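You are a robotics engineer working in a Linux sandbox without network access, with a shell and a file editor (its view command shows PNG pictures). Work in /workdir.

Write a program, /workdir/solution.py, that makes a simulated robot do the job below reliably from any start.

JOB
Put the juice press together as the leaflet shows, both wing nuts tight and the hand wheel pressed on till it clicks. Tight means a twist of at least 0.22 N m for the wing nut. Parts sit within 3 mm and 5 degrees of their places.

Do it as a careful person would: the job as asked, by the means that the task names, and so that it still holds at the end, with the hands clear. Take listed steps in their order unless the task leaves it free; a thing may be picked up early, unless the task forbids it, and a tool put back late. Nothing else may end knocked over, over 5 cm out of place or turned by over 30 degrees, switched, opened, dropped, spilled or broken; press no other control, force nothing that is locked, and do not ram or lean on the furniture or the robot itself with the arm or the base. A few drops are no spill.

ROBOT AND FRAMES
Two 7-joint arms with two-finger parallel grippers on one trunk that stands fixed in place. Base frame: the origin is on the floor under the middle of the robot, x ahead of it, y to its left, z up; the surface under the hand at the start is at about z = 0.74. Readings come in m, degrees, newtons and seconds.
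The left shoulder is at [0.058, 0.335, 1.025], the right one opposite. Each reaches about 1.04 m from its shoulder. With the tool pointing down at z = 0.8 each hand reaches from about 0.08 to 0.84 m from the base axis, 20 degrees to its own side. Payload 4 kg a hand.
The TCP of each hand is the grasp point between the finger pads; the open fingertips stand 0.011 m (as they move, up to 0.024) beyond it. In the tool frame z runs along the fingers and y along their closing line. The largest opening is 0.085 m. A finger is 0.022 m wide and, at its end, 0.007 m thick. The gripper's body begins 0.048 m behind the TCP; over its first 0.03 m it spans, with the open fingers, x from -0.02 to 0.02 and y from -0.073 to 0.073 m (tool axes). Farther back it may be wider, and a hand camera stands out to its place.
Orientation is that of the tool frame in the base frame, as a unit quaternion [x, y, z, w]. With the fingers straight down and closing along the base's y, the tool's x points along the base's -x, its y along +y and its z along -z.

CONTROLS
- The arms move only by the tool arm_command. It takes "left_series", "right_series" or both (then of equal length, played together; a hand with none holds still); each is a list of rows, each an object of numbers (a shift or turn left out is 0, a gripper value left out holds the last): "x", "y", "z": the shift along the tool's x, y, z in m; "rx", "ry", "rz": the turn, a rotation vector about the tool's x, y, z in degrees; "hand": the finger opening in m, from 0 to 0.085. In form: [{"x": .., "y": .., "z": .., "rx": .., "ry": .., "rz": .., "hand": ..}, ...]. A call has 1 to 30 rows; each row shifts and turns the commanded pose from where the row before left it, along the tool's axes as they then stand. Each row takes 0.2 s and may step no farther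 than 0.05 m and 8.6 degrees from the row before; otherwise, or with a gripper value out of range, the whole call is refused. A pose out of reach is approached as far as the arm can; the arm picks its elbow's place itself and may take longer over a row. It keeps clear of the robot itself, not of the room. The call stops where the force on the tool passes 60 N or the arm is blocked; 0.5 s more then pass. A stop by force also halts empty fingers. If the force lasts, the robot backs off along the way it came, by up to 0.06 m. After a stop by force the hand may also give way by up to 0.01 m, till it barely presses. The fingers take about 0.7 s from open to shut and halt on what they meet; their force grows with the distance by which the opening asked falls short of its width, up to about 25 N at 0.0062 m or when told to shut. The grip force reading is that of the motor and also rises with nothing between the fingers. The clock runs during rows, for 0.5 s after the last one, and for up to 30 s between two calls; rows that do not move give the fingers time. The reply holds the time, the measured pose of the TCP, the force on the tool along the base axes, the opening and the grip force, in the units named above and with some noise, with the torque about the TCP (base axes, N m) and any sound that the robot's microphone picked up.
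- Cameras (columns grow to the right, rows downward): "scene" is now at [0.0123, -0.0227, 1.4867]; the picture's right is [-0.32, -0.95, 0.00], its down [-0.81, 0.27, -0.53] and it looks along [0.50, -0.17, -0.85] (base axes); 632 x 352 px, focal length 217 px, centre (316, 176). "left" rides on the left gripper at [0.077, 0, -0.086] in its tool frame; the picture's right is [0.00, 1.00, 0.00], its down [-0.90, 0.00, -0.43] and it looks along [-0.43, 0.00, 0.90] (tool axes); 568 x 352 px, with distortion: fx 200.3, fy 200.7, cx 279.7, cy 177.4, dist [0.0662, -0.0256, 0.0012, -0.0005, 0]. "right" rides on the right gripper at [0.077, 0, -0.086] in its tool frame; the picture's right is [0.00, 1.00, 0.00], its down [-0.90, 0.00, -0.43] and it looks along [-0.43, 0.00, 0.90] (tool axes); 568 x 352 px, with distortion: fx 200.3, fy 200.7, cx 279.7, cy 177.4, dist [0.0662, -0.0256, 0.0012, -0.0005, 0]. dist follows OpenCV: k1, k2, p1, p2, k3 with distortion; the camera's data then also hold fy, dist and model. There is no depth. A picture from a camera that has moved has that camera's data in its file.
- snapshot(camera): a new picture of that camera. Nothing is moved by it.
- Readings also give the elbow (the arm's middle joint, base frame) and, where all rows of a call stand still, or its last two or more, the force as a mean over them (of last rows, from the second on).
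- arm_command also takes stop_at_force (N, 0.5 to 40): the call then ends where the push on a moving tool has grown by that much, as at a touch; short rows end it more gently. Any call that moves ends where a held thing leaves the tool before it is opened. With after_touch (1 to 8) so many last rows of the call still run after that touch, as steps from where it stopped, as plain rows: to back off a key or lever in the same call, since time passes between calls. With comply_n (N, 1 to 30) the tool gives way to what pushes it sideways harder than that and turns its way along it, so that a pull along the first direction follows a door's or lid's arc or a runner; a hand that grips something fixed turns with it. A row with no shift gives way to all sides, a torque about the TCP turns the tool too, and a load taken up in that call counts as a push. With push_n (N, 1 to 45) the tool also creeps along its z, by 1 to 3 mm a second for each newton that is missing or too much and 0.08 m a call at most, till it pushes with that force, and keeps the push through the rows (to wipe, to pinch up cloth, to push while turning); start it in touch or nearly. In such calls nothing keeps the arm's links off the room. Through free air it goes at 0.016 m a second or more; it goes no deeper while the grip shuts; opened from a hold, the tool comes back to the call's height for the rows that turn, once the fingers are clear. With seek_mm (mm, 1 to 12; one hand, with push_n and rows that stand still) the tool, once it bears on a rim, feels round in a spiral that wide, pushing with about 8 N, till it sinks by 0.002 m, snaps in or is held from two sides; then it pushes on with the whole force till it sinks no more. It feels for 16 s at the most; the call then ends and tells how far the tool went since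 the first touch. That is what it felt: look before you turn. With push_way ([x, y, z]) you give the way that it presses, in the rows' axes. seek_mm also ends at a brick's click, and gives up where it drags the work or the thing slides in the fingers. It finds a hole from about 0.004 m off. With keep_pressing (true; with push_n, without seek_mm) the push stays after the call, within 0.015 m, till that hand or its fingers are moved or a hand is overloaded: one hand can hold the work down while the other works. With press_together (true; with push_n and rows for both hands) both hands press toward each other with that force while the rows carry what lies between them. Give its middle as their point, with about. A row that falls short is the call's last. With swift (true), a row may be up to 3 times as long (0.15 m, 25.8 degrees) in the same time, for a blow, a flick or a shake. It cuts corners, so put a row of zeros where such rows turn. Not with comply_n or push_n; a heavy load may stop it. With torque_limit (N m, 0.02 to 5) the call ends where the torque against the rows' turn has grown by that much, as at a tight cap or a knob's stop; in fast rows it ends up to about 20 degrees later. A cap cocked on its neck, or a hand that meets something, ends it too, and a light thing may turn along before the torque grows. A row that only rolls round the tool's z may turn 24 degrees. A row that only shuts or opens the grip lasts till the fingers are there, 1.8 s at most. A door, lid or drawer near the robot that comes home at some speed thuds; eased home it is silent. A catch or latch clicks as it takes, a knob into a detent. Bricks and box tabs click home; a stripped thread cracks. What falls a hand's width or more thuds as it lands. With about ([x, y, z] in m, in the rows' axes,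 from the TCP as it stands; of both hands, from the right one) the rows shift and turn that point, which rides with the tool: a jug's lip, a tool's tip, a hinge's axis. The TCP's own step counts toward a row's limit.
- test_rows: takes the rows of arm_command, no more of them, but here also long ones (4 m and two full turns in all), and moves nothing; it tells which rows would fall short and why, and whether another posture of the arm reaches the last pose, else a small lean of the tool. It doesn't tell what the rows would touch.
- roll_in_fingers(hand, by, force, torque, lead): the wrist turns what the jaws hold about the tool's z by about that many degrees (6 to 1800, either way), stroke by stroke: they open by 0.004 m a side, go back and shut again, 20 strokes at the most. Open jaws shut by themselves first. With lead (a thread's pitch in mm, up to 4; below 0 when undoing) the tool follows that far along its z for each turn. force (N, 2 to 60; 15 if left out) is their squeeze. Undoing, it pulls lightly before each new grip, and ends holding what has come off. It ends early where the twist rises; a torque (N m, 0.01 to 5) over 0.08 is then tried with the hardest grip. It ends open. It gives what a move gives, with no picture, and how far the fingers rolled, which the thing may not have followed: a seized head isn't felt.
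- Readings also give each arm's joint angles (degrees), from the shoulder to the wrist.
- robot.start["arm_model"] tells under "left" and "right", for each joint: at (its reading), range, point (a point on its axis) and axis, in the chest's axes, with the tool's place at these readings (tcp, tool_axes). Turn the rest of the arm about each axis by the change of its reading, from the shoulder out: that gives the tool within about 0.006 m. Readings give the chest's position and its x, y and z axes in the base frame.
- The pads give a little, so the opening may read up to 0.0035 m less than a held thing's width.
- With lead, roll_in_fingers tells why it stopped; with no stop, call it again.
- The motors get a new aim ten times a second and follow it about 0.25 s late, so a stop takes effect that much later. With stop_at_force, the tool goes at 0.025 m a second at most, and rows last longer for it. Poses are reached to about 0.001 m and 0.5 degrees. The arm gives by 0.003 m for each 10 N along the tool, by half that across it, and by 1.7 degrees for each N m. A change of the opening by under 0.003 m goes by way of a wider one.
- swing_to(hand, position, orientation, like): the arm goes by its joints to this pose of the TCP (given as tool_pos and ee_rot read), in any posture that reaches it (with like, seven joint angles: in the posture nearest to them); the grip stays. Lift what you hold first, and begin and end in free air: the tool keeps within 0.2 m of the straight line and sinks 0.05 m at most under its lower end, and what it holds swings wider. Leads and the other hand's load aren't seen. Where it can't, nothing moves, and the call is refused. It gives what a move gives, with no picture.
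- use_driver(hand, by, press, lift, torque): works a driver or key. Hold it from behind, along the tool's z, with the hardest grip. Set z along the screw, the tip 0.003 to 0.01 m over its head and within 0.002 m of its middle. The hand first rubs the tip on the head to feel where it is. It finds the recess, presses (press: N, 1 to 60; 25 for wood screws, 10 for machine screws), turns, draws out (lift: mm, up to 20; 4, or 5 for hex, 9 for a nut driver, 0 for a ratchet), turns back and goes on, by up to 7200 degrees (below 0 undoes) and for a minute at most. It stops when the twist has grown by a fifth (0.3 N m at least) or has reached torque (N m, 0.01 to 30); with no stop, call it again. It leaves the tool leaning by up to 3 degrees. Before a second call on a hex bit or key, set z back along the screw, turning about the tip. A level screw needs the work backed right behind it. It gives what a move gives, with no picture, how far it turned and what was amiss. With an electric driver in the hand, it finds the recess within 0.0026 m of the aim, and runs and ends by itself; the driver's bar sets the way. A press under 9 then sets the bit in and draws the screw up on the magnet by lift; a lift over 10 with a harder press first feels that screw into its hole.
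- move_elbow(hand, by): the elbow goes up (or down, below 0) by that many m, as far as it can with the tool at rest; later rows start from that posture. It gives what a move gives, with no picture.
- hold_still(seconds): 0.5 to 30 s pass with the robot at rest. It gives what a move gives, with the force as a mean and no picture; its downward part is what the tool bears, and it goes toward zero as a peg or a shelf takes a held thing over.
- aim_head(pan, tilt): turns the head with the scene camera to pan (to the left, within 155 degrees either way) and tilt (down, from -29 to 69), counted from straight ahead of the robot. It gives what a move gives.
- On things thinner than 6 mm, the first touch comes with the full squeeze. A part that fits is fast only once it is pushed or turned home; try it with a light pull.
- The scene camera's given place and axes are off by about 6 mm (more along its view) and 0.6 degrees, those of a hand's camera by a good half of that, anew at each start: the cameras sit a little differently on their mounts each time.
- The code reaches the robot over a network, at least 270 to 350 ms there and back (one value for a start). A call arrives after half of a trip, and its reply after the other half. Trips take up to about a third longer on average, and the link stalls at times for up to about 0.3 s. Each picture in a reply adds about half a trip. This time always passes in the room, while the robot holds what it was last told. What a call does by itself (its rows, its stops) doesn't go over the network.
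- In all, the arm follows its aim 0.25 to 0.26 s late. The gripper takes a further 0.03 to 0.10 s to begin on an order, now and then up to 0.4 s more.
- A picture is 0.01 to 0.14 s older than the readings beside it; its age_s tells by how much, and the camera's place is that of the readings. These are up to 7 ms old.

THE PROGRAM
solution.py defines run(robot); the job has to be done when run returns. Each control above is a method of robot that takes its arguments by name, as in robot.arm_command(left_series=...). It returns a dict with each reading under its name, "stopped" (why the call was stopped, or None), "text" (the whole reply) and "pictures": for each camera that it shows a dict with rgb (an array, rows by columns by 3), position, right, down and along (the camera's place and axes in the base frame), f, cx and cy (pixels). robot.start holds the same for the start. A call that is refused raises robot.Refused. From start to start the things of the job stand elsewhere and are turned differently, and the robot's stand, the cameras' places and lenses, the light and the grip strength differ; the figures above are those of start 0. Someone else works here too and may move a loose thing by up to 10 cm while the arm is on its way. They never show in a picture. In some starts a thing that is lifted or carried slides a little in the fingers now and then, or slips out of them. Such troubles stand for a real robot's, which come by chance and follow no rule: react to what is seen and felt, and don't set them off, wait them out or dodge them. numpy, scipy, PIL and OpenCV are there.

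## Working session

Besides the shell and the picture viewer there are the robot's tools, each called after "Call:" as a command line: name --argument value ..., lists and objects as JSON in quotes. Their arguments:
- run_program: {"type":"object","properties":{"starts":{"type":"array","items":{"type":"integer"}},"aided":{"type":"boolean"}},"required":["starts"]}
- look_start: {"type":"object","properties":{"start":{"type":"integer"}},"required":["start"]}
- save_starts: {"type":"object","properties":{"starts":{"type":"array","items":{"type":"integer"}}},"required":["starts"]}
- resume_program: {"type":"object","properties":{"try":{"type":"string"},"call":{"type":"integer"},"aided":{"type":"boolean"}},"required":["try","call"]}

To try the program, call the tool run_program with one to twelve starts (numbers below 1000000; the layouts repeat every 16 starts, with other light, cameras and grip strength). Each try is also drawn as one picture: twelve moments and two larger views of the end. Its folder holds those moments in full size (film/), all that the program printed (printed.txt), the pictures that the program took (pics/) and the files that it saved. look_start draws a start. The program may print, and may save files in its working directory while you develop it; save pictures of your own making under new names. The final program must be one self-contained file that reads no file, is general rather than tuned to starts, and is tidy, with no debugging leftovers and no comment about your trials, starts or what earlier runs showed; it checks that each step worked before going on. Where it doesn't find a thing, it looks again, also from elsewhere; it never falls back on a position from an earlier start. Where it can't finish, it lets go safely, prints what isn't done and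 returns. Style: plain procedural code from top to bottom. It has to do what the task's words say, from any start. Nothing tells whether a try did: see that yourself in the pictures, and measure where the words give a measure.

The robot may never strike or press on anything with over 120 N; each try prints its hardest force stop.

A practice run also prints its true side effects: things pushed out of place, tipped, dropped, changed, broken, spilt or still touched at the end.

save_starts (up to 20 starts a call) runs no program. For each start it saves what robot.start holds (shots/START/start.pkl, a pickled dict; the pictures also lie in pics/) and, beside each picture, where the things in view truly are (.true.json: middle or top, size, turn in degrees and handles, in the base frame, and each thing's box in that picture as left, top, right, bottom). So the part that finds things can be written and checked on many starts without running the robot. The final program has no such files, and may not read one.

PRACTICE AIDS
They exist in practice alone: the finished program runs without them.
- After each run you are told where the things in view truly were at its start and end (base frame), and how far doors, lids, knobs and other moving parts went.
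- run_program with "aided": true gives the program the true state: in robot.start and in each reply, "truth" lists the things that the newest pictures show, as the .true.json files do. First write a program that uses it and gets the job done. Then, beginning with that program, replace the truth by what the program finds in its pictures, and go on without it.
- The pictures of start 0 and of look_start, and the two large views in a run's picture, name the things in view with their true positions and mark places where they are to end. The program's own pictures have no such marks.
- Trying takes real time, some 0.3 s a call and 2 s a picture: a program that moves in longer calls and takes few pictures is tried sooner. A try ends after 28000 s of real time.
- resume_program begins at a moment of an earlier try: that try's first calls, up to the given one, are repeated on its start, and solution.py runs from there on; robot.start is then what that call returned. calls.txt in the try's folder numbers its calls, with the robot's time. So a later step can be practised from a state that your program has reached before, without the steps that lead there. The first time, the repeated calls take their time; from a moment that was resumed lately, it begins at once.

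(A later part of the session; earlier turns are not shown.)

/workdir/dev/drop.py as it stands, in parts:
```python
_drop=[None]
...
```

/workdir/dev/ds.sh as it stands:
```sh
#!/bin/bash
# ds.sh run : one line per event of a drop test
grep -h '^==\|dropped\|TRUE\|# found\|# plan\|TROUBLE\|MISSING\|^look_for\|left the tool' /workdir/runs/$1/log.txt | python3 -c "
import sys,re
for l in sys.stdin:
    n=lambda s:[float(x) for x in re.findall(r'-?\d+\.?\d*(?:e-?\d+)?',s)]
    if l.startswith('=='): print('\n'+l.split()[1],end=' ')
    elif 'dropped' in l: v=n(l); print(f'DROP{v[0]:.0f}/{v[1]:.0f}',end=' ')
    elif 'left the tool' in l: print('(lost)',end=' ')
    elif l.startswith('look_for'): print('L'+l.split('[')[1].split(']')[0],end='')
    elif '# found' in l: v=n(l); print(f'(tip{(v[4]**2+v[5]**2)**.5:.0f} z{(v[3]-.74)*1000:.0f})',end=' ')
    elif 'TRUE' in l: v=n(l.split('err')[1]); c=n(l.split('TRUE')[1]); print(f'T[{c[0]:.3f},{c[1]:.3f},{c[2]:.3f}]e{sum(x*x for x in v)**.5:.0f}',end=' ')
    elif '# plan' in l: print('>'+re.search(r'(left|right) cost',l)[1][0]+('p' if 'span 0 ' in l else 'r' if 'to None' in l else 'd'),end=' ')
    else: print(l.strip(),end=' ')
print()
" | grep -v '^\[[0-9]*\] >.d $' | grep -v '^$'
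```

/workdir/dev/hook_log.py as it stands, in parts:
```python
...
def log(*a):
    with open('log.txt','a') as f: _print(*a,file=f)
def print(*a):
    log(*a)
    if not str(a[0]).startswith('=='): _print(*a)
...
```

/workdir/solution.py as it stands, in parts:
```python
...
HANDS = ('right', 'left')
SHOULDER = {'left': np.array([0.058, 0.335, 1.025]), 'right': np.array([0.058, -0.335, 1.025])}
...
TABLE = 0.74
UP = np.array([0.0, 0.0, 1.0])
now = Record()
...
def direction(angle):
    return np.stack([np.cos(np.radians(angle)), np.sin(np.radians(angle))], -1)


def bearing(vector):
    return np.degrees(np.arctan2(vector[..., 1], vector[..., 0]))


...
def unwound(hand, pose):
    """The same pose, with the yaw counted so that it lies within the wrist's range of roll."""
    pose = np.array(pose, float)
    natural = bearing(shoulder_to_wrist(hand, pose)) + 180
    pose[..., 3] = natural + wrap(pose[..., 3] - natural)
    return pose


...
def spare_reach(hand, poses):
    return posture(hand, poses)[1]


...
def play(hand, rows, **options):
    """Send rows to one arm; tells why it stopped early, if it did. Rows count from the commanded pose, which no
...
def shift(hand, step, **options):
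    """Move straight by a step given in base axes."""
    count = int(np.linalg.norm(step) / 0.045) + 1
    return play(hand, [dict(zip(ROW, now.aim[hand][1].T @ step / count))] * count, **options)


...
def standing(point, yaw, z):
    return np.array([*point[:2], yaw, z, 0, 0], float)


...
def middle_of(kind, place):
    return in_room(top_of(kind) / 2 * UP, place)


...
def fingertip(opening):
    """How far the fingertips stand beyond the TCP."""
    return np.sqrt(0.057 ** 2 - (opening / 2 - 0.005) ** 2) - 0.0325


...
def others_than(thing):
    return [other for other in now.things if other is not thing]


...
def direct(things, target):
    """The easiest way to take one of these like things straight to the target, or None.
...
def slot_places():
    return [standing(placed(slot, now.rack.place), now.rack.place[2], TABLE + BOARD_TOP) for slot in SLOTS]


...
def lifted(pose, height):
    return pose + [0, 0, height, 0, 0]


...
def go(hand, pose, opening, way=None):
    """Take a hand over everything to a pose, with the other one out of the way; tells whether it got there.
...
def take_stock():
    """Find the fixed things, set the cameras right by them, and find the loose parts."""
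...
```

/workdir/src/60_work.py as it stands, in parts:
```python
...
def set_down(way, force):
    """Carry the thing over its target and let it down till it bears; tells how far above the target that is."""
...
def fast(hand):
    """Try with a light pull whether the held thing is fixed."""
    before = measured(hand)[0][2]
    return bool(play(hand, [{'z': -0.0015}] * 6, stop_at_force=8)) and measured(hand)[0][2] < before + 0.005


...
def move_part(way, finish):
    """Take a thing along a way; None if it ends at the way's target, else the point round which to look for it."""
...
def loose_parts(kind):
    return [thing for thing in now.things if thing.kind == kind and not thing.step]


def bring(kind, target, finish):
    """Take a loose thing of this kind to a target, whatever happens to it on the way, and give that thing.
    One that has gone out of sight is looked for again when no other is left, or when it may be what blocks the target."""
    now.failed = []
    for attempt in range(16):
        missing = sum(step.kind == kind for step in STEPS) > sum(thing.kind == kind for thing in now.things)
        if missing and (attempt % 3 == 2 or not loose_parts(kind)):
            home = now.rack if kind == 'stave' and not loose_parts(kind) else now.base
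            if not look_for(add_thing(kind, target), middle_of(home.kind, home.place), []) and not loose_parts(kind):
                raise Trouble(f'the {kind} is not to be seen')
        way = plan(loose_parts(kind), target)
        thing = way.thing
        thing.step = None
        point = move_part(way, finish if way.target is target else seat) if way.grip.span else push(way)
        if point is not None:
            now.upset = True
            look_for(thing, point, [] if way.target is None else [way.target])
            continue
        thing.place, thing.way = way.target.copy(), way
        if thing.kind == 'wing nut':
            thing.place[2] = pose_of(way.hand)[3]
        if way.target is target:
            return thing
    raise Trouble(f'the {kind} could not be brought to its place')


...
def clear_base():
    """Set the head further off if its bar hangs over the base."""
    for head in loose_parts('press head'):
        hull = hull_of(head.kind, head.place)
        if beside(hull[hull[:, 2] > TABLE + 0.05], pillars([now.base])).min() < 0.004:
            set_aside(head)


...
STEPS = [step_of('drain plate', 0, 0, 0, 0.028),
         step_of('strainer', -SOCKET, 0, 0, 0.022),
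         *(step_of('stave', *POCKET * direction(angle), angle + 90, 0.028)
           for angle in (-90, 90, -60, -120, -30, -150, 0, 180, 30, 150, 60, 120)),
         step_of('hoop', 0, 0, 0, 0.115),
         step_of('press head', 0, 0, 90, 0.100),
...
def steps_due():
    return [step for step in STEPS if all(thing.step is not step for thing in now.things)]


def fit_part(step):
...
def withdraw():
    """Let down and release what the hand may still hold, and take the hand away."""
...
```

```bash
cd /workdir; cat > dev/mk.sh <<'E'
#!/bin/bash
# extras only act in aided runs
cd /workdir; { cat src/*.py dev/hook_log.py dev/hook_main.py
if [ $# -gt 0 ]; then echo "_EXTRA=r'''"; cat "$@"; echo "'''"; cat <<'X'
_plain=run
def run(robot):
    if 'truth' in robot.start: exec(_EXTRA,globals())
    _plain(robot)
X
fi; } > solution.py; python -c "import ast;ast.parse(open('solution.py').read())"; for f in "$@"; do python -c "import ast;ast.parse(open('$f').read())"; done
E
cat > dev/e10.py <<'E'

CAP=800
_lf2=look_for
def look_for(thing,point,likely):
    try: return _lf2(thing,point,likely)
    finally:
        for t in now.robot.last_truth:
            if t['name'].endswith(thing.kind[-4:]) and all(np.linalg.norm(middle_of(o.kind,o.place)-t['centre'])>0.004 for o in others_than(thing)):
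                log('   # TRUE',t['centre'],t.get('size'),t.get('tilt'),'err',((middle_of(thing.kind,thing.place)-t['centre'])*1000).round(1))
def quick_nut(way,seek):
    way.put[3]=bearing(way.put[:2]-SHOULDER[way.hand][:2])+330
    set_down(way,4)
    for _ in range(4): play(way.hand,[{'rz':15}]*4,push_n=4,torque_limit=0.2)
    return fast(way.hand)
def lean_test(rng):
    for _ in range(60):
        rest=[t for t in loose_parts('stave') if any(np.linalg.norm(t.place[:2]-s[:2])<0.003 for s in slot_places())]
        i,j=rng.choice(len(rest),2,replace=False); nb,f=rest[i],rest[j]
        n=direction(nb.place[2]+90); n=n*np.sign(n@(now.rack.place[:2]-nb.place[:2]))
        spot=nb.place[:2]+n*rng.uniform(.019,.028)+direction(nb.place[2])*rng.uniform(-.02,.02)
        place=standing(spot,nb.place[2]+rng.normal(0,8),TABLE+0.012)
        way=direct([f],place)
        if not way: continue
        pose=unwound(way.hand,np.r_[spot+n*0.023,TABLE+0.102+fingertip(0),bearing(n),0])
        if spare_reach(way.hand,pose)[0]<0.005: pose=unwound(way.hand,pose+[0,0,0,180,0])
        if spare_reach(way.hand,pose)[0]>0.005: break
    else: return
    now.failed=[]
    if move_part(way,seat) is None:
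        f.place=place; go(way.hand,lifted(pose,0.03),0); shift(way.hand,-0.03*UP,stop_at_force=4)
        shift(way.hand,np.r_[-n*0.02,0],stop_at_force=4); shift(way.hand,0.04*UP)
    log('   # dropped lean 0 0'); look_for(f,middle_of('stave',place),[])
def _run(robot):
    now.robot, now.reply, now.things, now.out, now.failed = robot, robot.start, [], None, []
    now.aim, now.doubt, now.grey = {}, {}, {}
    now.mount = {hand: np.zeros(8) for hand in HANDS}
    take_stock(); clear_base()
    rng=np.random.default_rng(int(now.base.place[0]*1e7)); mode=int(now.base.place[0]*1e7)%3
    print('mode',mode)
    if mode==0:
        fit_part(STEPS[0]); STEPS.pop(1)
        try:
            while now.reply['time']<TMAX and len(loose_parts('stave'))>3:
                lean_test(rng); fit_part(steps_due()[0])
        except (Trouble,now.robot.Refused) as e: print('TROUBLE',e)
    else:
        for k in [15,14,13,12,11,10,7,6,5,4][2:]: STEPS.pop(k)
        if mode==1: del STEPS[-3:]
        for s in STEPS:
            if s.kind=='wing nut': s.finish=quick_nut
        done=set()
        while steps_due() and now.reply['time']<TMAX:
            s=steps_due()[0]
            if id(s) not in done and s.kind in (('drain plate','strainer','hoop','press head'),('press head','wing nut','hand wheel'))[mode-1]: _drop[0]=rng.uniform(0.1,1)
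            done.add(id(s))
            try: fit_part(s)
            except (Trouble,now.robot.Refused) as e: print('TROUBLE',e); STEPS.remove(s); withdraw()
    withdraw()
TMAX=1050
E
python - <<'E'
s=open('/workdir/dev/e10.py').read()
s=s.replace("        for k in [15,14,13,12,11,10,7,6,5,4][2:]: STEPS.pop(k)\n","        for k in (13,12,11,10,7,6,5,4): STEPS.pop(k)\n")
s=s.replace("if missing","if missing")
open('/workdir/dev/e10.py','w').write(s)
E
dev/mk.sh dev/drop.py dev/e10.py; grep -n "sum(step.kind == kind" src/60_work.py
```

```text
248:        missing = sum(step.kind == kind for step in STEPS) > sum(thing.kind == kind for thing in now.things)
```

Call:
run_program --starts '[100,101,102,103,104,105,106,107,108,109,110,111]' --aided true

```text
start 100: the program ran to its end; ended at 1219 s after 453 calls; force stops 0; side effects: press strainer on the floor; picture: runs/033_start100/film.png
truly, at the start (base frame, m): drain plate middle [0.407, 0.215, 0.755], turned 27.0 degrees; juice strainer middle [0.444, -0.144, 0.757], turned 153.0 degrees; oak stave middle [0.525, 0.182, 0.802], turned -82.0 degrees; oak stave middle [0.531, 0.143, 0.802], turned -82.0 degrees; oak stave middle [0.537, 0.103, 0.802], turned -82.0 degrees; oak stave middle [0.543, 0.064, 0.802], turned -82.0 degrees; oak stave middle [0.548, 0.024, 0.802], turned -82.0 degrees; oak stave middle [0.554, -0.015, 0.802], turned -82.0 degrees; oak stave middle [0.594, 0.193, 0.802], turned -82.0 degrees; oak stave middle [0.6, 0.153, 0.802], turned -82.0 degrees; oak stave middle [0.606, 0.113, 0.802], turned -82.0 degrees; oak stave middle [0.612, 0.074, 0.802], turned -82.0 degrees; oak stave middle [0.618, 0.034, 0.802], turned -82.0 degrees; oak stave middle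 [0.624, -0.005, 0.802], turned -82.0 degrees; basket hoop middle [0.578, -0.643, 0.749], turned 116.0 degrees; press head middle [0.647, -0.342, 0.798], turned -63.0 degrees
truly, at the end (base frame, m): drain plate middle [0.569, -0.21, 0.783], turned -48.0 degrees; oak stave middle [0.525, 0.182, 0.802], turned -82.0 degrees; oak stave middle [0.531, 0.143, 0.802], turned -82.0 degrees; oak stave middle [0.632, -0.21, 0.818], turned -90.0 degrees; oak stave middle [0.504, -0.208, 0.818], turned -90.0 degrees; oak stave middle [0.549, 0.024, 0.802], turned -82.0 degrees; oak stave middle [0.571, -0.275, 0.818], turned 0.0 degrees; oak stave middle [0.595, 0.193, 0.802], turned -82.0 degrees; oak stave middle [0.6, 0.153, 0.802], turned -82.0 degrees; oak stave middle [0.606, 0.114, 0.802], turned -82.0 degrees; oak stave middle [0.612, 0.074, 0.802], turned -82.0 degrees; oak stave middle [0.618, 0.034, 0.802], turned -82.0 degrees; oak stave middle [0.57, -0.145, 0.818], turned 0.0 degrees; basket hoop middle [0.552, -0.225, 0.894], turned 164.0 degrees; press head middle [0.532, -0.25, 0.862], turned 51.0 degrees; wing nut middle [0.674, -0.087, 0.751], turned 31.0 degrees
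mode 1
TROUBLE the strainer is not to be seen
TROUBLE the press head is not to be seen

start 101: the program ran to its end; ended at 1242 s after 455 calls; force stops 0; side effects: none; picture: runs/033_start101/film.png
truly, at the start (base frame, m): drain plate middle [0.514, 0.016, 0.755], turned -146.0 degrees; juice strainer middle [0.408, -0.151, 0.757], turned 47.0 degrees; oak stave middle [0.654, 0.087, 0.802], turned -96.0 degrees; oak stave middle [0.65, 0.047, 0.802], turned -96.0 degrees; oak stave middle [0.645, 0.007, 0.802], turned -96.0 degrees; oak stave middle [0.641, -0.032, 0.802], turned -96.0 degrees; oak stave middle [0.636, -0.072, 0.802], turned -96.0 degrees; oak stave middle [0.632, -0.112, 0.802], turned -96.0 degrees; oak stave middle [0.724, 0.079, 0.802], turned -96.0 degrees; oak stave middle [0.719, 0.039, 0.802], turned -96.0 degrees; oak stave middle [0.715, 0.0, 0.802], turned -96.0 degrees; oak stave middle [0.71, -0.04, 0.802], turned -96.0 degrees; oak stave middle [0.706, -0.08, 0.802], turned -96.0 degrees; oak stave middle [0.701, -0.12, 0.802], turned -96.0 degrees; basket hoop middle [0.418, -0.484, 0.749], turned 102.0 degrees; press head middle [0.619, -0.561, 0.798], turned -70.0 degrees
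truly, at the end (base frame, m): drain plate middle [0.569, -0.262, 0.783], turned -160.0 degrees; juice strainer middle [0.408, -0.151, 0.757], turned 47.0 degrees; oak stave middle [0.681, 0.085, 0.802], turned -101.0 degrees; oak stave middle [0.749, 0.211, 0.79], turned 0.0 degrees; oak stave middle [0.744, -0.072, 0.766], turned -97.0 degrees; oak stave middle [0.652, -0.032, 0.802], turned -101.0 degrees; oak stave middle [0.644, -0.071, 0.802], turned -101.0 degrees; oak stave middle [0.641, -0.111, 0.802], turned -101.0 degrees; oak stave middle [0.749, 0.072, 0.802], turned -101.0 degrees; oak stave middle [0.736, 0.034, 0.802], turned -101.0 degrees; oak stave middle [0.734, -0.007, 0.802], turned -101.0 degrees; oak stave middle [0.601, -0.313, 0.818], turned -150.0 degrees; oak stave middle [0.57, -0.322, 0.818], turned -180.0 degrees; oak stave middle [0.57, -0.198, 0.818], turned 0.0 degrees; basket hoop middle [0.418, -0.484, 0.749], turned 102.0 degrees; press head middle [0.619, -0.561, 0.798], turned -70.0 degrees
mode 0

start 102: the program ran to its end; ended at 1765 s after 623 calls; force stops 0; side effects: none; picture: runs/033_start102/film.png
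truly, at the start (base frame, m): drain plate middle [0.62, 0.213, 0.755], turned -165.0 degrees; juice strainer middle [0.453, 0.129, 0.757], turned -174.0 degrees; oak stave middle [0.564, 0.037, 0.802], turned -83.0 degrees; oak stave middle [0.568, -0.003, 0.802], turned -83.0 degrees; oak stave middle [0.573, -0.042, 0.802], turned -83.0 degrees; oak stave middle [0.578, -0.082, 0.802], turned -83.0 degrees; oak stave middle [0.583, -0.122, 0.802], turned -83.0 degrees; oak stave middle [0.587, -0.162, 0.802], turned -83.0 degrees; oak stave middle [0.633, 0.045, 0.802], turned -83.0 degrees; oak stave middle [0.638, 0.006, 0.802], turned -83.0 degrees; oak stave middle [0.643, -0.034, 0.802], turned -83.0 degrees; oak stave middle [0.647, -0.074, 0.802], turned -83.0 degrees; oak stave middle [0.652, -0.114, 0.802], turned -83.0 degrees; oak stave middle [0.657, -0.153, 0.802], turned -83.0 degrees; basket hoop middle [0.389, -0.413, 0.749], turned -162.0 degrees; press head middle [0.49, -0.642, 0.798], turned 8.0 degrees
truly, at the end (base frame, m): drain plate middle [0.521, -0.26, 0.783], turned 165.0 degrees; juice strainer middle [0.453, 0.129, 0.757], turned -174.0 degrees; oak stave middle [0.52, -0.322, 0.818], turned 0.0 degrees; oak stave middle [0.547, 0.001, 0.802], turned -81.0 degrees; oak stave middle [0.553, -0.039, 0.802], turned -81.0 degrees; oak stave middle [0.559, -0.078, 0.802], turned -81.0 degrees; oak stave middle [0.579, -0.043, 0.802], turned -74.0 degrees; oak stave middle [0.489, -0.314, 0.818], turned 150.0 degrees; oak stave middle [0.564, 0.012, 0.801], turned -81.0 degrees; oak stave middle [0.52, -0.198, 0.818], turned 0.0 degrees; oak stave middle [0.569, -0.046, 0.802], turned -75.0 degrees; oak stave middle [0.55, -0.314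, 0.818], turned -150.0 degrees; oak stave middle [0.572, -0.071, 0.802], turned -81.0 degrees; oak stave middle [0.646, -0.146, 0.802], turned -81.0 degrees; basket hoop middle [0.389, -0.413, 0.749], turned -162.0 degrees; press head middle [0.49, -0.642, 0.798], turned 8.0 degrees
mode 0

start 103: the program ran to its end; ended at 1095 s after 443 calls; force stops 0; side effects: none; picture: runs/033_start103/film.png
truly, at the start (base frame, m): drain plate middle [0.329, 0.086, 0.755], turned 97.0 degrees; juice strainer middle [0.346, -0.101, 0.757], turned 177.0 degrees; oak stave middle [0.446, 0.168, 0.802], turned -90.0 degrees; oak stave middle [0.446, 0.128, 0.802], turned -90.0 degrees; oak stave middle [0.446, 0.088, 0.802], turned -90.0 degrees; oak stave middle [0.446, 0.048, 0.802], turned -90.0 degrees; oak stave middle [0.446, 0.008, 0.802], turned -90.0 degrees; oak stave middle [0.445, -0.032, 0.802], turned -90.0 degrees; oak stave middle [0.516, 0.168, 0.802], turned -90.0 degrees; oak stave middle [0.516, 0.128, 0.802], turned -90.0 degrees; oak stave middle [0.516, 0.088, 0.802], turned -90.0 degrees; oak stave middle [0.516, 0.048, 0.802], turned -90.0 degrees; oak stave middle [0.516, 0.008, 0.802], turned -90.0 degrees; oak stave middle [0.515, -0.032, 0.802], turned -90.0 degrees; basket hoop middle [0.375, -0.382, 0.749], turned -43.0 degrees; press head middle [0.565, -0.613, 0.798], turned 1.0 degrees
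truly, at the end (base frame, m): drain plate middle [0.47, -0.21, 0.783], turned 53.0 degrees; juice strainer middle [0.363, -0.209, 0.779], turned 145.0 degrees; oak stave middle [0.532, -0.21, 0.818], turned -90.0 degrees; oak stave middle [0.446, 0.128, 0.802], turned -90.0 degrees; oak stave middle [0.446, 0.088, 0.802], turned -90.0 degrees; oak stave middle [0.408, -0.21, 0.818], turned -90.0 degrees; oak stave middle [0.445, 0.008, 0.802], turned -90.0 degrees; oak stave middle [0.445, -0.032, 0.802], turned -90.0 degrees; oak stave middle [0.471, -0.147, 0.818], turned -180.0 degrees; oak stave middle [0.516, 0.128, 0.802], turned -89.0 degrees; oak stave middle [0.516, 0.088, 0.802], turned -90.0 degrees; oak stave middle [0.516, 0.048, 0.802], turned -90.0 degrees; oak stave middle [0.515, 0.008, 0.802], turned -89.0 degrees; oak stave middle [0.47, -0.272, 0.818], turned 0.0 degrees; basket hoop middle [0.471, -0.21, 0.864], turned -27.0 degrees; press head middle [0.47, -0.209, 0.898], turned -90.0 degrees
mode 2

start 104: the program ran to its end; ended at 1242 s after 434 calls; force stops 0; side effects: none; picture: runs/033_start104/film.png
truly, at the start (base frame, m): drain plate middle [0.328, -0.13, 0.755], turned 36.0 degrees; juice strainer middle [0.369, 0.114, 0.757], turned 19.0 degrees; oak stave middle [0.444, 0.19, 0.802], turned -89.0 degrees; oak stave middle [0.445, 0.15, 0.802], turned -89.0 degrees; oak stave middle [0.445, 0.11, 0.802], turned -89.0 degrees; oak stave middle [0.446, 0.07, 0.802], turned -89.0 degrees; oak stave middle [0.447, 0.03, 0.802], turned -89.0 degrees; oak stave middle [0.448, -0.01, 0.802], turned -89.0 degrees; oak stave middle [0.514, 0.191, 0.802], turned -89.0 degrees; oak stave middle [0.515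, 0.151, 0.802], turned -89.0 degrees; oak stave middle [0.515, 0.111, 0.802], turned -89.0 degrees; oak stave middle [0.516, 0.071, 0.802], turned -89.0 degrees; oak stave middle [0.517, 0.031, 0.802], turned -89.0 degrees; oak stave middle [0.518, -0.009, 0.802], turned -89.0 degrees; basket hoop middle [0.321, -0.505, 0.749], turned 81.0 degrees; press head middle [0.582, -0.501, 0.798], turned 84.0 degrees
truly, at the end (base frame, m): drain plate middle [0.47, -0.21, 0.783], turned 21.0 degrees; juice strainer middle [0.361, 0.12, 0.757], turned 9.0 degrees; oak stave middle [0.386, 0.054, 0.802], turned -30.0 degrees; oak stave middle [0.421, 0.035, 0.802], turned -30.0 degrees; oak stave middle [0.599, -0.002, 0.802], turned -30.0 degrees; oak stave middle [0.491, -0.004, 0.802], turned -30.0 degrees; oak stave middle [0.47, -0.148, 0.818], turned 179.0 degrees; oak stave middle [0.47, -0.272, 0.818], turned 0.0 degrees; oak stave middle [0.42, 0.115, 0.802], turned -30.0 degrees; oak stave middle [0.455, 0.096, 0.802], turned -30.0 degrees; oak stave middle [0.49, 0.076, 0.802], turned -30.0 degrees; oak stave middle [0.523, 0.064, 0.803], turned -29.0 degrees; oak stave middle [0.56, 0.037, 0.802], turned -30.0 degrees; oak stave middle [0.594, 0.016, 0.802], turned -29.0 degrees; basket hoop middle [0.321, -0.505, 0.749], turned 81.0 degrees; press head middle [0.582, -0.501, 0.798], turned 84.0 degrees
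mode 0

start 105: the program ran to its end; ended at 1203 s after 478 calls; force stops 0; side effects: none; picture: runs/033_start105/film.png
truly, at the start (base frame, m): drain plate middle [0.352, 0.107, 0.755], turned 139.0 degrees; juice strainer middle [0.491, 0.323, 0.757], turned 164.0 degrees; oak stave middle [0.489, 0.245, 0.802], turned -87.0 degrees; oak stave middle [0.491, 0.205, 0.802], turned -87.0 degrees; oak stave middle [0.494, 0.165, 0.802], turned -87.0 degrees; oak stave middle [0.496, 0.125, 0.802], turned -87.0 degrees; oak stave middle [0.498, 0.085, 0.802], turned -87.0 degrees; oak stave middle [0.5, 0.045, 0.802], turned -87.0 degrees; oak stave middle [0.559, 0.249, 0.802], turned -87.0 degrees; oak stave middle [0.561, 0.209, 0.802], turned -87.0 degrees; oak stave middle [0.563, 0.169, 0.802], turned -87.0 degrees; oak stave middle [0.566, 0.129, 0.802], turned -87.0 degrees; oak stave middle [0.568, 0.089, 0.802], turned -87.0 degrees; oak stave middle [0.57, 0.049, 0.802], turned -87.0 degrees; basket hoop middle [0.367, -0.394, 0.749], turned -94.0 degrees; press head middle [0.561, -0.526, 0.798], turned -80.0 degrees
truly, at the end (base frame, m): drain plate middle [0.52, -0.16, 0.783], turned 104.0 degrees; juice strainer middle [0.414, -0.16, 0.779], turned 43.0 degrees; oak stave middle [0.52, -0.098, 0.818], turned -179.0 degrees; oak stave middle [0.491, 0.205, 0.802], turned -86.0 degrees; oak stave middle [0.582, -0.16, 0.818], turned -91.0 degrees; oak stave middle [0.496, 0.125, 0.802], turned -87.0 degrees; oak stave middle [0.458, -0.16, 0.818], turned -90.0 degrees; oak stave middle [0.519, -0.222, 0.818], turned 0.0 degrees; oak stave middle [0.559, 0.249, 0.802], turned -87.0 degrees; oak stave middle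 [0.561, 0.209, 0.802], turned -87.0 degrees; oak stave middle [0.563, 0.169, 0.802], turned -87.0 degrees; oak stave middle [0.566, 0.129, 0.802], turned -87.0 degrees; oak stave middle [0.568, 0.089, 0.802], turned -87.0 degrees; oak stave middle [0.57, 0.049, 0.802], turned -87.0 degrees; basket hoop middle [0.52, -0.159, 0.864], turned -180.0 degrees; press head middle [0.551, -0.65, 0.798], turned -90.0 degrees
mode 1

start 106: the program ran to its end; ended at 1850 s after 628 calls; force stops 0; side effects: none; picture: runs/033_start106/film.png
truly, at the start (base frame, m): drain plate middle [0.41, 0.078, 0.755], turned 168.0 degrees; juice strainer middle [0.547, 0.245, 0.757], turned -12.0 degrees; oak stave middle [0.573, 0.124, 0.802], turned -77.0 degrees; oak stave middle [0.582, 0.085, 0.802], turned -77.0 degrees; oak stave middle [0.591, 0.046, 0.802], turned -77.0 degrees; oak stave middle [0.6, 0.007, 0.802], turned -77.0 degrees; oak stave middle [0.609, -0.032, 0.802], turned -77.0 degrees; oak stave middle [0.618, -0.071, 0.802], turned -77.0 degrees; oak stave middle [0.641, 0.139, 0.802], turned -77.0 degrees; oak stave middle [0.65, 0.101, 0.802], turned -77.0 degrees; oak stave middle [0.659, 0.062, 0.802], turned -77.0 degrees; oak stave middle [0.668, 0.023, 0.802], turned -77.0 degrees; oak stave middle [0.677, -0.016, 0.802], turned -77.0 degrees; oak stave middle [0.686, -0.055, 0.802], turned -77.0 degrees; basket hoop middle [0.438, -0.352, 0.749], turned -4.0 degrees; press head middle [0.662, -0.302, 0.798], turned 66.0 degrees
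truly, at the end (base frame, m): drain plate middle [0.571, -0.211, 0.783], turned 137.0 degrees; juice strainer middle [0.463, -0.211, 0.779], turned 3.0 degrees; oak stave middle [0.573, 0.123, 0.802], turned -77.0 degrees; oak stave middle [0.582, 0.084, 0.802], turned -77.0 degrees; oak stave middle [0.633, -0.21, 0.818], turned -90.0 degrees; oak stave middle [0.508, -0.21, 0.818], turned -90.0 degrees; oak stave middle [0.609, -0.033, 0.802], turned -77.0 degrees; oak stave middle [0.57, -0.272, 0.818], turned 0.0 degrees; oak stave middle [0.641, 0.138, 0.802], turned -77.0 degrees; oak stave middle [0.65, 0.099, 0.802], turned -77.0 degrees; oak stave middle [0.659, 0.061, 0.802], turned -77.0 degrees; oak stave middle [0.668, 0.022, 0.802], turned -77.0 degrees; oak stave middle [0.677, -0.017, 0.802], turned -77.0 degrees; oak stave middle [0.57, -0.148, 0.818], turned 0.0 degrees; basket hoop middle [0.57, -0.209, 0.864], turned 3.0 degrees; press head middle [0.569, -0.21, 0.898], turned -90.0 degrees
mode 2

start 107: the program ran to its end; ended at 1104 s after 443 calls; force stops 0; side effects: none; picture: runs/033_start107/film.png
truly, at the start (base frame, m): drain plate middle [0.398, -0.132, 0.755], turned -29.0 degrees; juice strainer middle [0.297, 0.002, 0.757], turned -63.0 degrees; oak stave middle [0.474, 0.198, 0.802], turned -92.0 degrees; oak stave middle [0.473, 0.158, 0.802], turned -92.0 degrees; oak stave middle [0.471, 0.118, 0.802], turned -92.0 degrees; oak stave middle [0.47, 0.078, 0.802], turned -92.0 degrees; oak stave middle [0.469, 0.038, 0.802], turned -92.0 degrees; oak stave middle [0.468, -0.002, 0.802], turned -92.0 degrees; oak stave middle [0.544, 0.197, 0.802], turned -92.0 degrees; oak stave middle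 [0.542, 0.157, 0.802], turned -92.0 degrees; oak stave middle [0.541, 0.117, 0.802], turned -92.0 degrees; oak stave middle [0.54, 0.077, 0.802], turned -92.0 degrees; oak stave middle [0.539, 0.037, 0.802], turned -92.0 degrees; oak stave middle [0.538, -0.003, 0.802], turned -92.0 degrees; basket hoop middle [0.326, -0.43, 0.749], turned 104.0 degrees; press head middle [0.593, -0.425, 0.798], turned 97.0 degrees
truly, at the end (base frame, m): drain plate middle [0.47, -0.21, 0.783], turned -44.0 degrees; juice strainer middle [0.363, -0.209, 0.779], turned -107.0 degrees; oak stave middle [0.474, 0.198, 0.802], turned -92.0 degrees; oak stave middle [0.471, 0.118, 0.802], turned -92.0 degrees; oak stave middle [0.47, 0.078, 0.802], turned -92.0 degrees; oak stave middle [0.409, -0.211, 0.818], turned -90.0 degrees; oak stave middle [0.468, -0.002, 0.802], turned -92.0 degrees; oak stave middle [0.47, -0.148, 0.818], turned -180.0 degrees; oak stave middle [0.542, 0.156, 0.802], turned -91.0 degrees; oak stave middle [0.541, 0.116, 0.802], turned -92.0 degrees; oak stave middle [0.54, 0.077, 0.802], turned -92.0 degrees; oak stave middle [0.539, 0.037, 0.802], turned -92.0 degrees; oak stave middle [0.469, -0.272, 0.818], turned 0.0 degrees; basket hoop middle [0.471, -0.209, 0.864], turned -152.0 degrees; press head middle [0.47, -0.209, 0.898], turned -90.0 degrees; wing nut middle [0.47, -0.098, 0.945], turned -63.0 degrees
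mode 2
TROUBLE no hand can get at the hand wheel

start 108: the program ran to its end; ended at 1509 s after 522 calls; force stops 0; side effects: none; picture: runs/033_start108/film.png
truly, at the start (base frame, m): drain plate middle [0.287, 0.222, 0.755], turned -117.0 degrees; juice strainer middle [0.292, -0.121, 0.757], turned 13.0 degrees; oak stave middle [0.44, 0.184, 0.802], turned -102.0 degrees; oak stave middle [0.431, 0.145, 0.802], turned -102.0 degrees; oak stave middle [0.423, 0.106, 0.802], turned -102.0 degrees; oak stave middle [0.414, 0.067, 0.802], turned -102.0 degrees; oak stave middle [0.406, 0.028, 0.802], turned -102.0 degrees; oak stave middle [0.397, -0.011, 0.802], turned -102.0 degrees; oak stave middle [0.508, 0.17, 0.802], turned -102.0 degrees; oak stave middle [0.5, 0.13, 0.802], turned -102.0 degrees; oak stave middle [0.491, 0.091, 0.802], turned -102.0 degrees; oak stave middle [0.483, 0.052, 0.802], turned -102.0 degrees; oak stave middle [0.474, 0.013, 0.802], turned -102.0 degrees; oak stave middle [0.466, -0.026, 0.802], turned -102.0 degrees; basket hoop middle [0.305, -0.366, 0.749], turned -126.0 degrees; press head middle [0.508, -0.525, 0.798], turned -95.0 degrees
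truly, at the end (base frame, m): drain plate middle [0.469, -0.209, 0.783], turned 180.0 degrees; juice strainer middle [0.362, -0.209, 0.779], turned -30.0 degrees; oak stave middle [0.532, -0.21, 0.818], turned -90.0 degrees; oak stave middle [0.431, 0.146, 0.802], turned -102.0 degrees; oak stave middle [0.423, 0.107, 0.802], turned -102.0 degrees; oak stave middle [0.414, 0.068, 0.802], turned -102.0 degrees; oak stave middle [0.406, 0.029, 0.802], turned -102.0 degrees; oak stave middle [0.408, -0.21, 0.818], turned -90.0 degrees; oak stave middle [0.508, 0.171, 0.802], turned -102.0 degrees; oak stave middle [0.5, 0.131, 0.802], turned -102.0 degrees; oak stave middle [0.491, 0.092, 0.802], turned -102.0 degrees; oak stave middle [0.483, 0.053, 0.802], turned -102.0 degrees; oak stave middle [0.47, -0.272, 0.818], turned 0.0 degrees; oak stave middle [0.47, -0.148, 0.818], turned 0.0 degrees; basket hoop middle [0.469, -0.209, 0.864], turned -144.0 degrees; press head middle [0.502, -0.701, 0.798], turned -90.0 degrees
mode 2

start 109: the program ran to its end; ended at 1211 s after 413 calls; force stops 0; side effects: none; picture: runs/033_start109/film.png
truly, at the start (base frame, m): drain plate middle [0.436, 0.092, 0.755], turned -106.0 degrees; juice strainer middle [0.371, -0.078, 0.757], turned -150.0 degrees; oak stave middle [0.555, 0.145, 0.802], turned -90.0 degrees; oak stave middle [0.555, 0.105, 0.802], turned -90.0 degrees; oak stave middle [0.555, 0.065, 0.802], turned -90.0 degrees; oak stave middle [0.555, 0.025, 0.802], turned -90.0 degrees; oak stave middle [0.555, -0.015, 0.802], turned -90.0 degrees; oak stave middle [0.555, -0.055, 0.802], turned -90.0 degrees; oak stave middle [0.625, 0.145, 0.802], turned -90.0 degrees;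 oak stave middle [0.625, 0.105, 0.802], turned -90.0 degrees; oak stave middle [0.625, 0.065, 0.802], turned -90.0 degrees; oak stave middle [0.625, 0.025, 0.802], turned -90.0 degrees; oak stave middle [0.625, -0.015, 0.802], turned -90.0 degrees; oak stave middle [0.625, -0.055, 0.802], turned -90.0 degrees; basket hoop middle [0.524, -0.491, 0.749], turned 148.0 degrees; press head middle [0.712, -0.675, 0.798], turned 97.0 degrees
truly, at the end (base frame, m): drain plate middle [0.571, -0.26, 0.783], turned -135.0 degrees; juice strainer middle [0.371, -0.078, 0.757], turned -150.0 degrees; oak stave middle [0.558, 0.144, 0.802], turned -90.0 degrees; oak stave middle [0.553, 0.104, 0.802], turned -90.0 degrees; oak stave middle [0.601, -0.314, 0.818], turned 30.0 degrees; oak stave middle [0.553, 0.024, 0.802], turned -90.0 degrees; oak stave middle [0.553, -0.016, 0.802], turned -90.0 degrees; oak stave middle [0.576, 0.013, 0.802], turned -78.0 degrees; oak stave middle [0.567, -0.004, 0.802], turned -90.0 degrees; oak stave middle [0.577, -0.022, 0.802], turned -93.0 degrees; oak stave middle [0.539, -0.313, 0.818], turned 150.0 degrees; oak stave middle [0.57, -0.198, 0.818], turned 0.0 degrees; oak stave middle [0.57, -0.322, 0.818], turned -180.0 degrees; oak stave middle [0.575, 0.097, 0.8], turned -92.0 degrees; basket hoop middle [0.524, -0.491, 0.749], turned 148.0 degrees; press head middle [0.712, -0.675, 0.798], turned 97.0 degrees
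mode 0

start 110: the program ran to its end; ended at 1166 s after 432 calls; force stops 0; side effects: none; picture: runs/033_start110/film.png
truly, at the start (base frame, m): drain plate middle [0.359, 0.036, 0.755], turned -79.0 degrees; juice strainer middle [0.318, -0.172, 0.757], turned -175.0 degrees; oak stave middle [0.462, 0.239, 0.802], turned -87.0 degrees; oak stave middle [0.464, 0.199, 0.802], turned -87.0 degrees; oak stave middle [0.467, 0.159, 0.802], turned -87.0 degrees; oak stave middle [0.469, 0.119, 0.802], turned -87.0 degrees; oak stave middle [0.471, 0.079, 0.802], turned -87.0 degrees; oak stave middle [0.473, 0.039, 0.802], turned -87.0 degrees; oak stave middle [0.532, 0.243, 0.802], turned -87.0 degrees; oak stave middle [0.534, 0.203, 0.802], turned -87.0 degrees; oak stave middle [0.537, 0.163, 0.802], turned -87.0 degrees; oak stave middle [0.539, 0.123, 0.802], turned -87.0 degrees; oak stave middle [0.541, 0.083, 0.802], turned -87.0 degrees; oak stave middle [0.543, 0.043, 0.802], turned -87.0 degrees; basket hoop middle [0.371, -0.429, 0.749], turned 123.0 degrees; press head middle [0.597, -0.364, 0.798], turned -83.0 degrees
truly, at the end (base frame, m): drain plate middle [0.469, -0.209, 0.783], turned -114.0 degrees; juice strainer middle [0.318, -0.172, 0.757], turned -175.0 degrees; oak stave middle [0.488, 0.2, 0.801], turned -92.0 degrees; oak stave middle [0.471, 0.204, 0.802], turned -89.0 degrees; oak stave middle [0.501, -0.263, 0.818], turned -150.0 degrees; oak stave middle [0.47, -0.272, 0.818], turned 0.0 degrees; oak stave middle [0.474, 0.084, 0.802], turned -89.0 degrees; oak stave middle [0.47, -0.151, 0.818], turned 0.0 degrees; oak stave middle [0.539, 0.152, 0.801], turned -96.0 degrees; oak stave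 middle [0.493, 0.073, 0.802], turned -98.0 degrees; oak stave middle [0.554, 0.166, 0.802], turned -89.0 degrees; oak stave middle [0.492, 0.102, 0.801], turned -71.0 degrees; oak stave middle [0.524, -0.241, 0.818], turned -120.0 degrees; oak stave middle [0.438, -0.265, 0.818], turned 150.0 degrees; basket hoop middle [0.371, -0.429, 0.749], turned 123.0 degrees; press head middle [0.597, -0.364, 0.798], turned -83.0 degrees
mode 0

start 111: the program ran to its end; ended at 1086 s after 414 calls; force stops 0; side effects: none; picture: runs/033_start111/film.png
truly, at the start (base frame, m): drain plate middle [0.34, 0.136, 0.755], turned -122.0 degrees; juice strainer middle [0.354, -0.197, 0.757], turned -64.0 degrees; oak stave middle [0.477, 0.182, 0.802], turned -58.0 degrees; oak stave middle [0.498, 0.148, 0.802], turned -58.0 degrees; oak stave middle [0.52, 0.114, 0.802], turned -58.0 degrees; oak stave middle [0.541, 0.08, 0.802], turned -58.0 degrees; oak stave middle [0.562, 0.046, 0.802], turned -58.0 degrees; oak stave middle [0.583, 0.012, 0.802], turned -58.0 degrees; oak stave middle [0.537, 0.219, 0.802], turned -58.0 degrees; oak stave middle [0.558, 0.185, 0.802], turned -58.0 degrees; oak stave middle [0.579, 0.151, 0.802], turned -58.0 degrees; oak stave middle [0.6, 0.117, 0.802], turned -58.0 degrees; oak stave middle [0.621, 0.083, 0.802], turned -58.0 degrees; oak stave middle [0.643, 0.049, 0.802], turned -58.0 degrees; basket hoop middle [0.352, -0.36, 0.749], turned 161.0 degrees; press head middle [0.656, -0.526, 0.798], turned 142.0 degrees
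truly, at the end (base frame, m): drain plate middle [0.47, -0.159, 0.783], turned -151.0 degrees; juice strainer middle [0.362, -0.159, 0.779], turned -124.0 degrees; oak stave middle [0.477, 0.181, 0.802], turned -58.0 degrees; oak stave middle [0.532, -0.16, 0.818], turned -90.0 degrees; oak stave middle [0.519, 0.114, 0.802], turned -58.0 degrees; oak stave middle [0.54, 0.08, 0.802], turned -58.0 degrees; oak stave middle [0.562, 0.046, 0.802], turned -58.0 degrees; oak stave middle [0.408, -0.16, 0.818], turned -89.0 degrees; oak stave middle [0.47, -0.221, 0.818], turned -180.0 degrees; oak stave middle [0.47, -0.098, 0.818], turned 180.0 degrees; oak stave middle [0.578, 0.151, 0.802], turned -58.0 degrees; oak stave middle [0.6, 0.117, 0.802], turned -58.0 degrees; oak stave middle [0.621, 0.083, 0.802], turned -58.0 degrees; oak stave middle [0.642, 0.049, 0.802], turned -58.0 degrees; basket hoop middle [0.47, -0.159, 0.864], turned 138.0 degrees; press head middle [0.47, -0.159, 0.898], turned -90.0 degrees
mode 2
```

```bash
cd /workdir; for s in 101 102 104 109 110; do echo "--- $s"; dev/ds.sh 033_start$s | cut -c1-900; done; grep -al 'leant on' runs/033*/log.txt
```

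```text
--- 101
[50] >rd DROP0/0 L100(tip0 z12) T[0.689,-0.120,0.802]e2 T[0.705,-0.120,0.802]e14 
[145] >rd DROP0/0 L175# MISSING [ 0.657  -0.0554 79.3816  0.752   0.      0.    ] T[0.649,-0.054,0.802]e8 T[0.707,-0.120,0.802]e82 
[220] >rd DROP0/0 L256(tip82 z40) T[0.714,0.098,0.801]e409 T[0.649,-0.055,0.802]e244 T[0.729,0.077,0.802]e398 T[0.529,-0.266,0.787]e1 
[300] >rr L313(tip90 z5) T[0.714,0.098,0.801]e554 T[0.649,-0.055,0.802]e405 T[0.729,0.077,0.802]e534 T[0.694,-0.454,0.745]e1 >rr L352(tip0 z0) T[0.714,0.098,0.801]e764 T[0.649,-0.055,0.802]e601 T[0.729,0.077,0.802]e747 T[0.549,-0.649,0.790]e1 L368(tip17 z11) T[0.714,0.098,0.801]e3 T[0.649,-0.055,0.802]e167 T[0.729,0.077,0.802]e27 >lr L420(tip0 z0) T[0.681,0.085,0.802]e144 T[0.749,0.211,0.790]e1 T[0.744,-0.072,0.766]e285 T[0.641,-0.111,0.802]e340 T[0.749,0.072,0.802]e140 T[0.734,-0.007,0.802]e219 >rd 
--- 102
[50] >ld DROP0/0 L86(tip0 z12) T[0.563,-0.003,0.802]e15 T[0.579,0.007,0.801]e21 
[130] >rd DROP0/0 L156# MISSING [  0.5968  -0.0358 109.2237   0.752    0.       0.    ] T[0.563,-0.003,0.802]e47 T[0.567,-0.043,0.802]e31 T[0.579,0.007,0.801]e46 T[0.584,-0.041,0.801]e14 
[201] >rd L214# MISSING [ 0.5589  0.0117 63.4343  0.752   0.      0.    ] T[0.563,-0.003,0.802]e15 T[0.567,-0.043,0.802]e55 T[0.579,0.007,0.801]e21 T[0.584,-0.041,0.801]e58 >rd DROP0/0 L295(tip90 z96) T[0.562,-0.004,0.802]e50 T[0.567,-0.044,0.802]e35 T[0.572,-0.083,0.802]e55 T[0.579,0.007,0.801]e62 T[0.584,-0.041,0.801]e42 T[0.589,-0.075,0.801]e57 
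[349] >rd DROP0/0 L379# MISSING [  0.5932  -0.0388 109.7309   0.752    0.       0.    ] T[0.548,0.001,0.802]e60 T[0.554,-0.039,0.802]e39 T[0.560,-0.078,0.802]e51 T[0.580,-0.043,0.802]e14 T[0.564,0.012,0.801]e59 T[0.570,-0.046,0.802]e24 T[0.577,-0.070,0.801]e35 
[430] >rd L442(tip12 z11) T[0.548,0.001,0.802]e54 T[0.554,-0.038,0.802]e26 T[0.560,-0.078,0.802]e41 T[0.580,-0.042,0.801]e1 T[0.564,0.012,0.801]e56 T[0.570,-0.046,0.802]e10 T[0.577,-0.070,0.801]e28 >rd L501(tip0 z12) T[0.547,0.001,0.802]e84 T[0.553,-0.039,0.802]e44 T[0.560,-0.078,0.802]e4 T[0.564,0.012,0.801]e94 T[0.569,-0.046,0.802]e37 T[0.572,-0.071,0.802]e17 L546(tip0 z10) T[0.547,0.001,0.802]e41 T[0.553,-0.039,0.802]e10 T[0.560,-0.078,0.802]e42 T[0.564,0.012,0.801]e56 T[0.569,-0.046,0.802]e26 T[0.572,-0.071,0.802]e42 >rd 
--- 104
[50] >rd DROP0/0 L83# MISSING [ 0.4668  0.0716 98.5062  0.752   0.      0.    ] T[0.458,0.070,0.802]e9 
[124] >rd DROP0/0 L159(tip0 z0) T[0.507,-0.021,0.801]e11 T[0.440,0.070,0.802]e114 T[0.455,0.070,0.801]e106 T[0.523,-0.009,0.802]e24 
[200] >rr L206(tip0 z0) T[0.509,-0.020,0.801]e11 T[0.441,0.070,0.802]e113 T[0.456,0.070,0.801]e105 T[0.523,-0.008,0.802]e22 >rr L254(tip12 z3) T[0.509,-0.020,0.801]e13 T[0.441,0.070,0.802]e122 T[0.456,0.070,0.801]e114 T[0.523,-0.008,0.802]e23 L302# MISSING [  0.4702  -0.1483 180.0407   0.768    0.       0.    ] T[0.509,-0.020,0.801]e135 T[0.441,0.070,0.802]e221 T[0.456,0.070,0.801]e219 T[0.523,-0.008,0.802]e151 >lr L360(tip90 z5) T[0.599,-0.002,0.802]e279 T[0.427,0.211,0.745]e0 T[0.523,0.064,0.803]e185 >rr L399(tip0 z0) T[0.599,-0.002,0.802]e292 T[0.451,0.250,0.790]e1 T[0.523,0.064,0.803]e199 >rd 
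--- 109
[50] >rd DROP0/0 L84(tip12 z11) T[0.552,0.025,0.802]e31 T[0.552,-0.015,0.802]e24 T[0.570,0.001,0.802]e3 
[128] >rd DROP0/0 L154# MISSING [ 0.5775  0.0887 92.171   0.752   0.      0.    ] T[0.552,0.105,0.802]e30 T[0.552,0.065,0.802]e35 T[0.552,0.025,0.802]e69 T[0.551,-0.015,0.802]e107 T[0.568,0.087,0.802]e10 
[198] >rd DROP0/0 L230# MISSING [ 0.5825  0.0132 98.8549  0.752   0.      0.    ] T[0.551,0.105,0.802]e97 T[0.552,0.065,0.802]e60 T[0.550,0.025,0.802]e35 T[0.549,-0.015,0.802]e44 T[0.571,0.013,0.801]e12 T[0.563,-0.004,0.801]e26 T[0.567,0.087,0.802]e75 
[274] >rd L283(tip0 z12) T[0.550,0.104,0.802]e40 T[0.556,0.065,0.802]e1 T[0.550,0.025,0.802]e41 T[0.551,-0.015,0.802]e80 T[0.572,0.013,0.801]e54 T[0.565,-0.004,0.802]e69 T[0.571,0.096,0.800]e34 >rd DROP0/0 L334(tip0 z12) T[0.551,0.104,0.802]e127 T[0.552,0.024,0.802]e49 T[0.552,-0.016,0.802]e18 T[0.575,0.013,0.802]e35 T[0.565,-0.004,0.802]e18 T[0.575,-0.022,0.802]e6 T[0.573,0.096,0.800]e118 
--- 110
[50] >rd DROP0/0 L86(tip18 z12) T[0.466,0.078,0.802]e25 T[0.483,0.095,0.800]e1 
[126] >ld DROP0/0 L152(tip11 z9) T[0.466,0.078,0.802]e178 T[0.518,0.243,0.802]e8 
[198] >lr L205(tip0 z12) T[0.472,0.085,0.802]e173 T[0.490,0.101,0.800]e153 T[0.522,0.250,0.802]e0 >rd DROP0/0 L249(tip0 z12) T[0.471,0.085,0.802]e16 T[0.490,0.074,0.802]e6 T[0.489,0.103,0.801]e27 
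[263] >rd DROP0/0 L292(tip12 z11) T[0.471,0.085,0.802]e94 T[0.537,0.152,0.802]e2 T[0.490,0.074,0.802]e91 T[0.552,0.166,0.802]e20 T[0.489,0.103,0.801]e69 T[0.552,0.046,0.802]e107 
[335] >rd DROP0/0 L370(tip10 z10) T[0.488,0.200,0.801]e6 T[0.472,0.204,0.802]e21 T[0.475,0.084,0.802]e120 T[0.493,0.073,0.802]e129 T[0.554,0.166,0.802]e71 T[0.492,0.102,0.801]e100 
[410] >ld >rd 
```

```bash
cd /workdir; for s in 100 103 105 106 107 108 111; do echo "--- $s"; dev/ds.sh 033_start$s | cut -c1-800; done
```

```text
--- 100
>rd 
[62] >rd DROP13/19 L73(tip27 z21) T[0.477,-0.109,0.774]e1 >lr L103(tip0 z0) T[0.451,-0.049,0.755]e1 >rd 
[148] >rd L150(tip0 z0) T[0.407,-0.173,0.757]e1 >rd DROP3/6 L170# MISSING [ 0.4075 -0.1743  6.8204  0.74    0.      0.    ] T[0.356,-0.392,0.014]e776 L204# MISSING [ 0.4637 -0.2108 -0.0288  0.762   0.      0.    ] T[0.356,-0.392,0.014]e794 TROUBLE the strainer is not to be seen 
[304] >rd DROP3/21 L314(tip0 z1) T[0.556,-0.580,0.749]e0 >rd 
[364] >rd DROP20/26 (lost) L376# MISSING [  0.7018  -0.4987 117.1277   0.74     0.       0.    ] T[0.532,-0.250,0.862]e308 L413# MISSING [ 0.5704 -0.2108 89.9712  0.84    0.      0.    ] T[0.532,-0.250,0.862]e66 TROUBLE the press head is not to be seen 
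--- 103
[101] >rd (lost) L115(tip0 z0) T[0.527,-0.072,0.790]e1 >rd 
[242] >rd DROP12/21 L252(tip0 z0) T[0.558,-0.582,0.798]e1 >rd 
[314] >rd DROP24/28 L324# MISSING [  0.5227  -0.5215 164.687    0.74     0.       0.    ] >ld L375# MISSING [ 0.4704 -0.3215  0.0373  0.932   0.      0.    ] >rd 
--- 105
[50] >rd DROP3/15 L61(tip0 z0) T[0.348,0.011,0.755]e1 >rd 
[104] >ld DROP9/22 L116(tip76 z11) T[0.360,0.197,0.754]e2 >rr L172(tip0 z0) T[0.398,0.191,0.757]e1 >rd L190(tip0 z0) T[0.436,0.228,0.757]e1 >rd 
[277] >rd DROP9/15 L289(tip11 z10) T[0.318,-0.146,0.759]e2 >lr L341(tip0 z1) T[0.402,-0.351,0.749]e1 >rd 
[366] >rd DROP17/28 L376(tip0 z0) T[0.601,-0.303,0.798]e1 >rd >rd 
--- 106
[180] >rd DROP5/11 L193(tip112 z55) T[0.745,-0.328,0.767]e9 >rr L253(tip112 z55) T[0.743,-0.327,0.767]e6 >rr L299(tip112 z55) T[0.743,-0.327,0.767]e6 >rr L352(tip112 z55) T[0.739,-0.325,0.767]e6 >rr L398(tip112 z55) T[0.736,-0.324,0.767]e6 >rr L455# MISSING [  0.6839  -0.3105  75.7189   0.7946 112.       0.    ] T[0.699,-0.405,0.767]e89 L492(tip112 z55) T[0.699,-0.405,0.767]e6 >rr (lost) (lost) L538(tip112 z55) T[0.701,-0.406,0.767]e6 >rr L590(tip0 z0) T[0.706,-0.416,0.798]e1 >rd 
--- 107
[173] >rd DROP12/28 L183(tip0 z0) T[0.601,-0.357,0.798]e1 >rd >rd 
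[265] >rd DROP10/39 L277(tip0 z0) >rd >rd L303(tip0 z0) >rd 
[340] >ld DROP8/11 L351(tip0 z0) >ld (lost) L367(tip0 z0) >rd 
[394] >rd DROP19/22 L404(tip181 z32) TROUBLE no hand can get at the hand wheel 
--- 108
[177] >rd DROP22/30 (lost) L190(tip0 z0) T[0.359,-0.291,0.798]e1 >rd L227(tip0 z0) T[0.347,-0.100,0.798]e0 >rd L252(tip0 z0) T[0.348,-0.100,0.798]e1 >rd L277(tip0 z0) T[0.349,-0.100,0.798]e1 >rd L302(tip0 z0) T[0.348,-0.101,0.798]e0 >rd L328(tip0 z0) T[0.350,-0.099,0.798]e1 >rd L354(tip0 z0) T[0.349,-0.099,0.798]e1 >rd L379(tip0 z0) T[0.350,-0.098,0.798]e1 >rd L405(tip0 z0) T[0.347,-0.101,0.798]e1 >rd L430(tip0 z0) T[0.349,-0.100,0.798]e1 >rd >rd 
--- 111
[163] >rd DROP9/22 L173(tip0 z0) T[0.609,-0.305,0.798]e1 >rd (lost) L191(tip35 z28) T[0.575,-0.273,0.813]e9 >rr L248(tip0 z0) T[0.601,-0.298,0.798]e1 >rd 
[272] >rd DROP8/23 L282(tip0 z0) >rd 
[319] >rd DROP6/28 L331(tip0 z0) >rd 
[362] >rd DROP9/21 L372(tip52 z12) >lr L392(tip0 z0) >rd 
```

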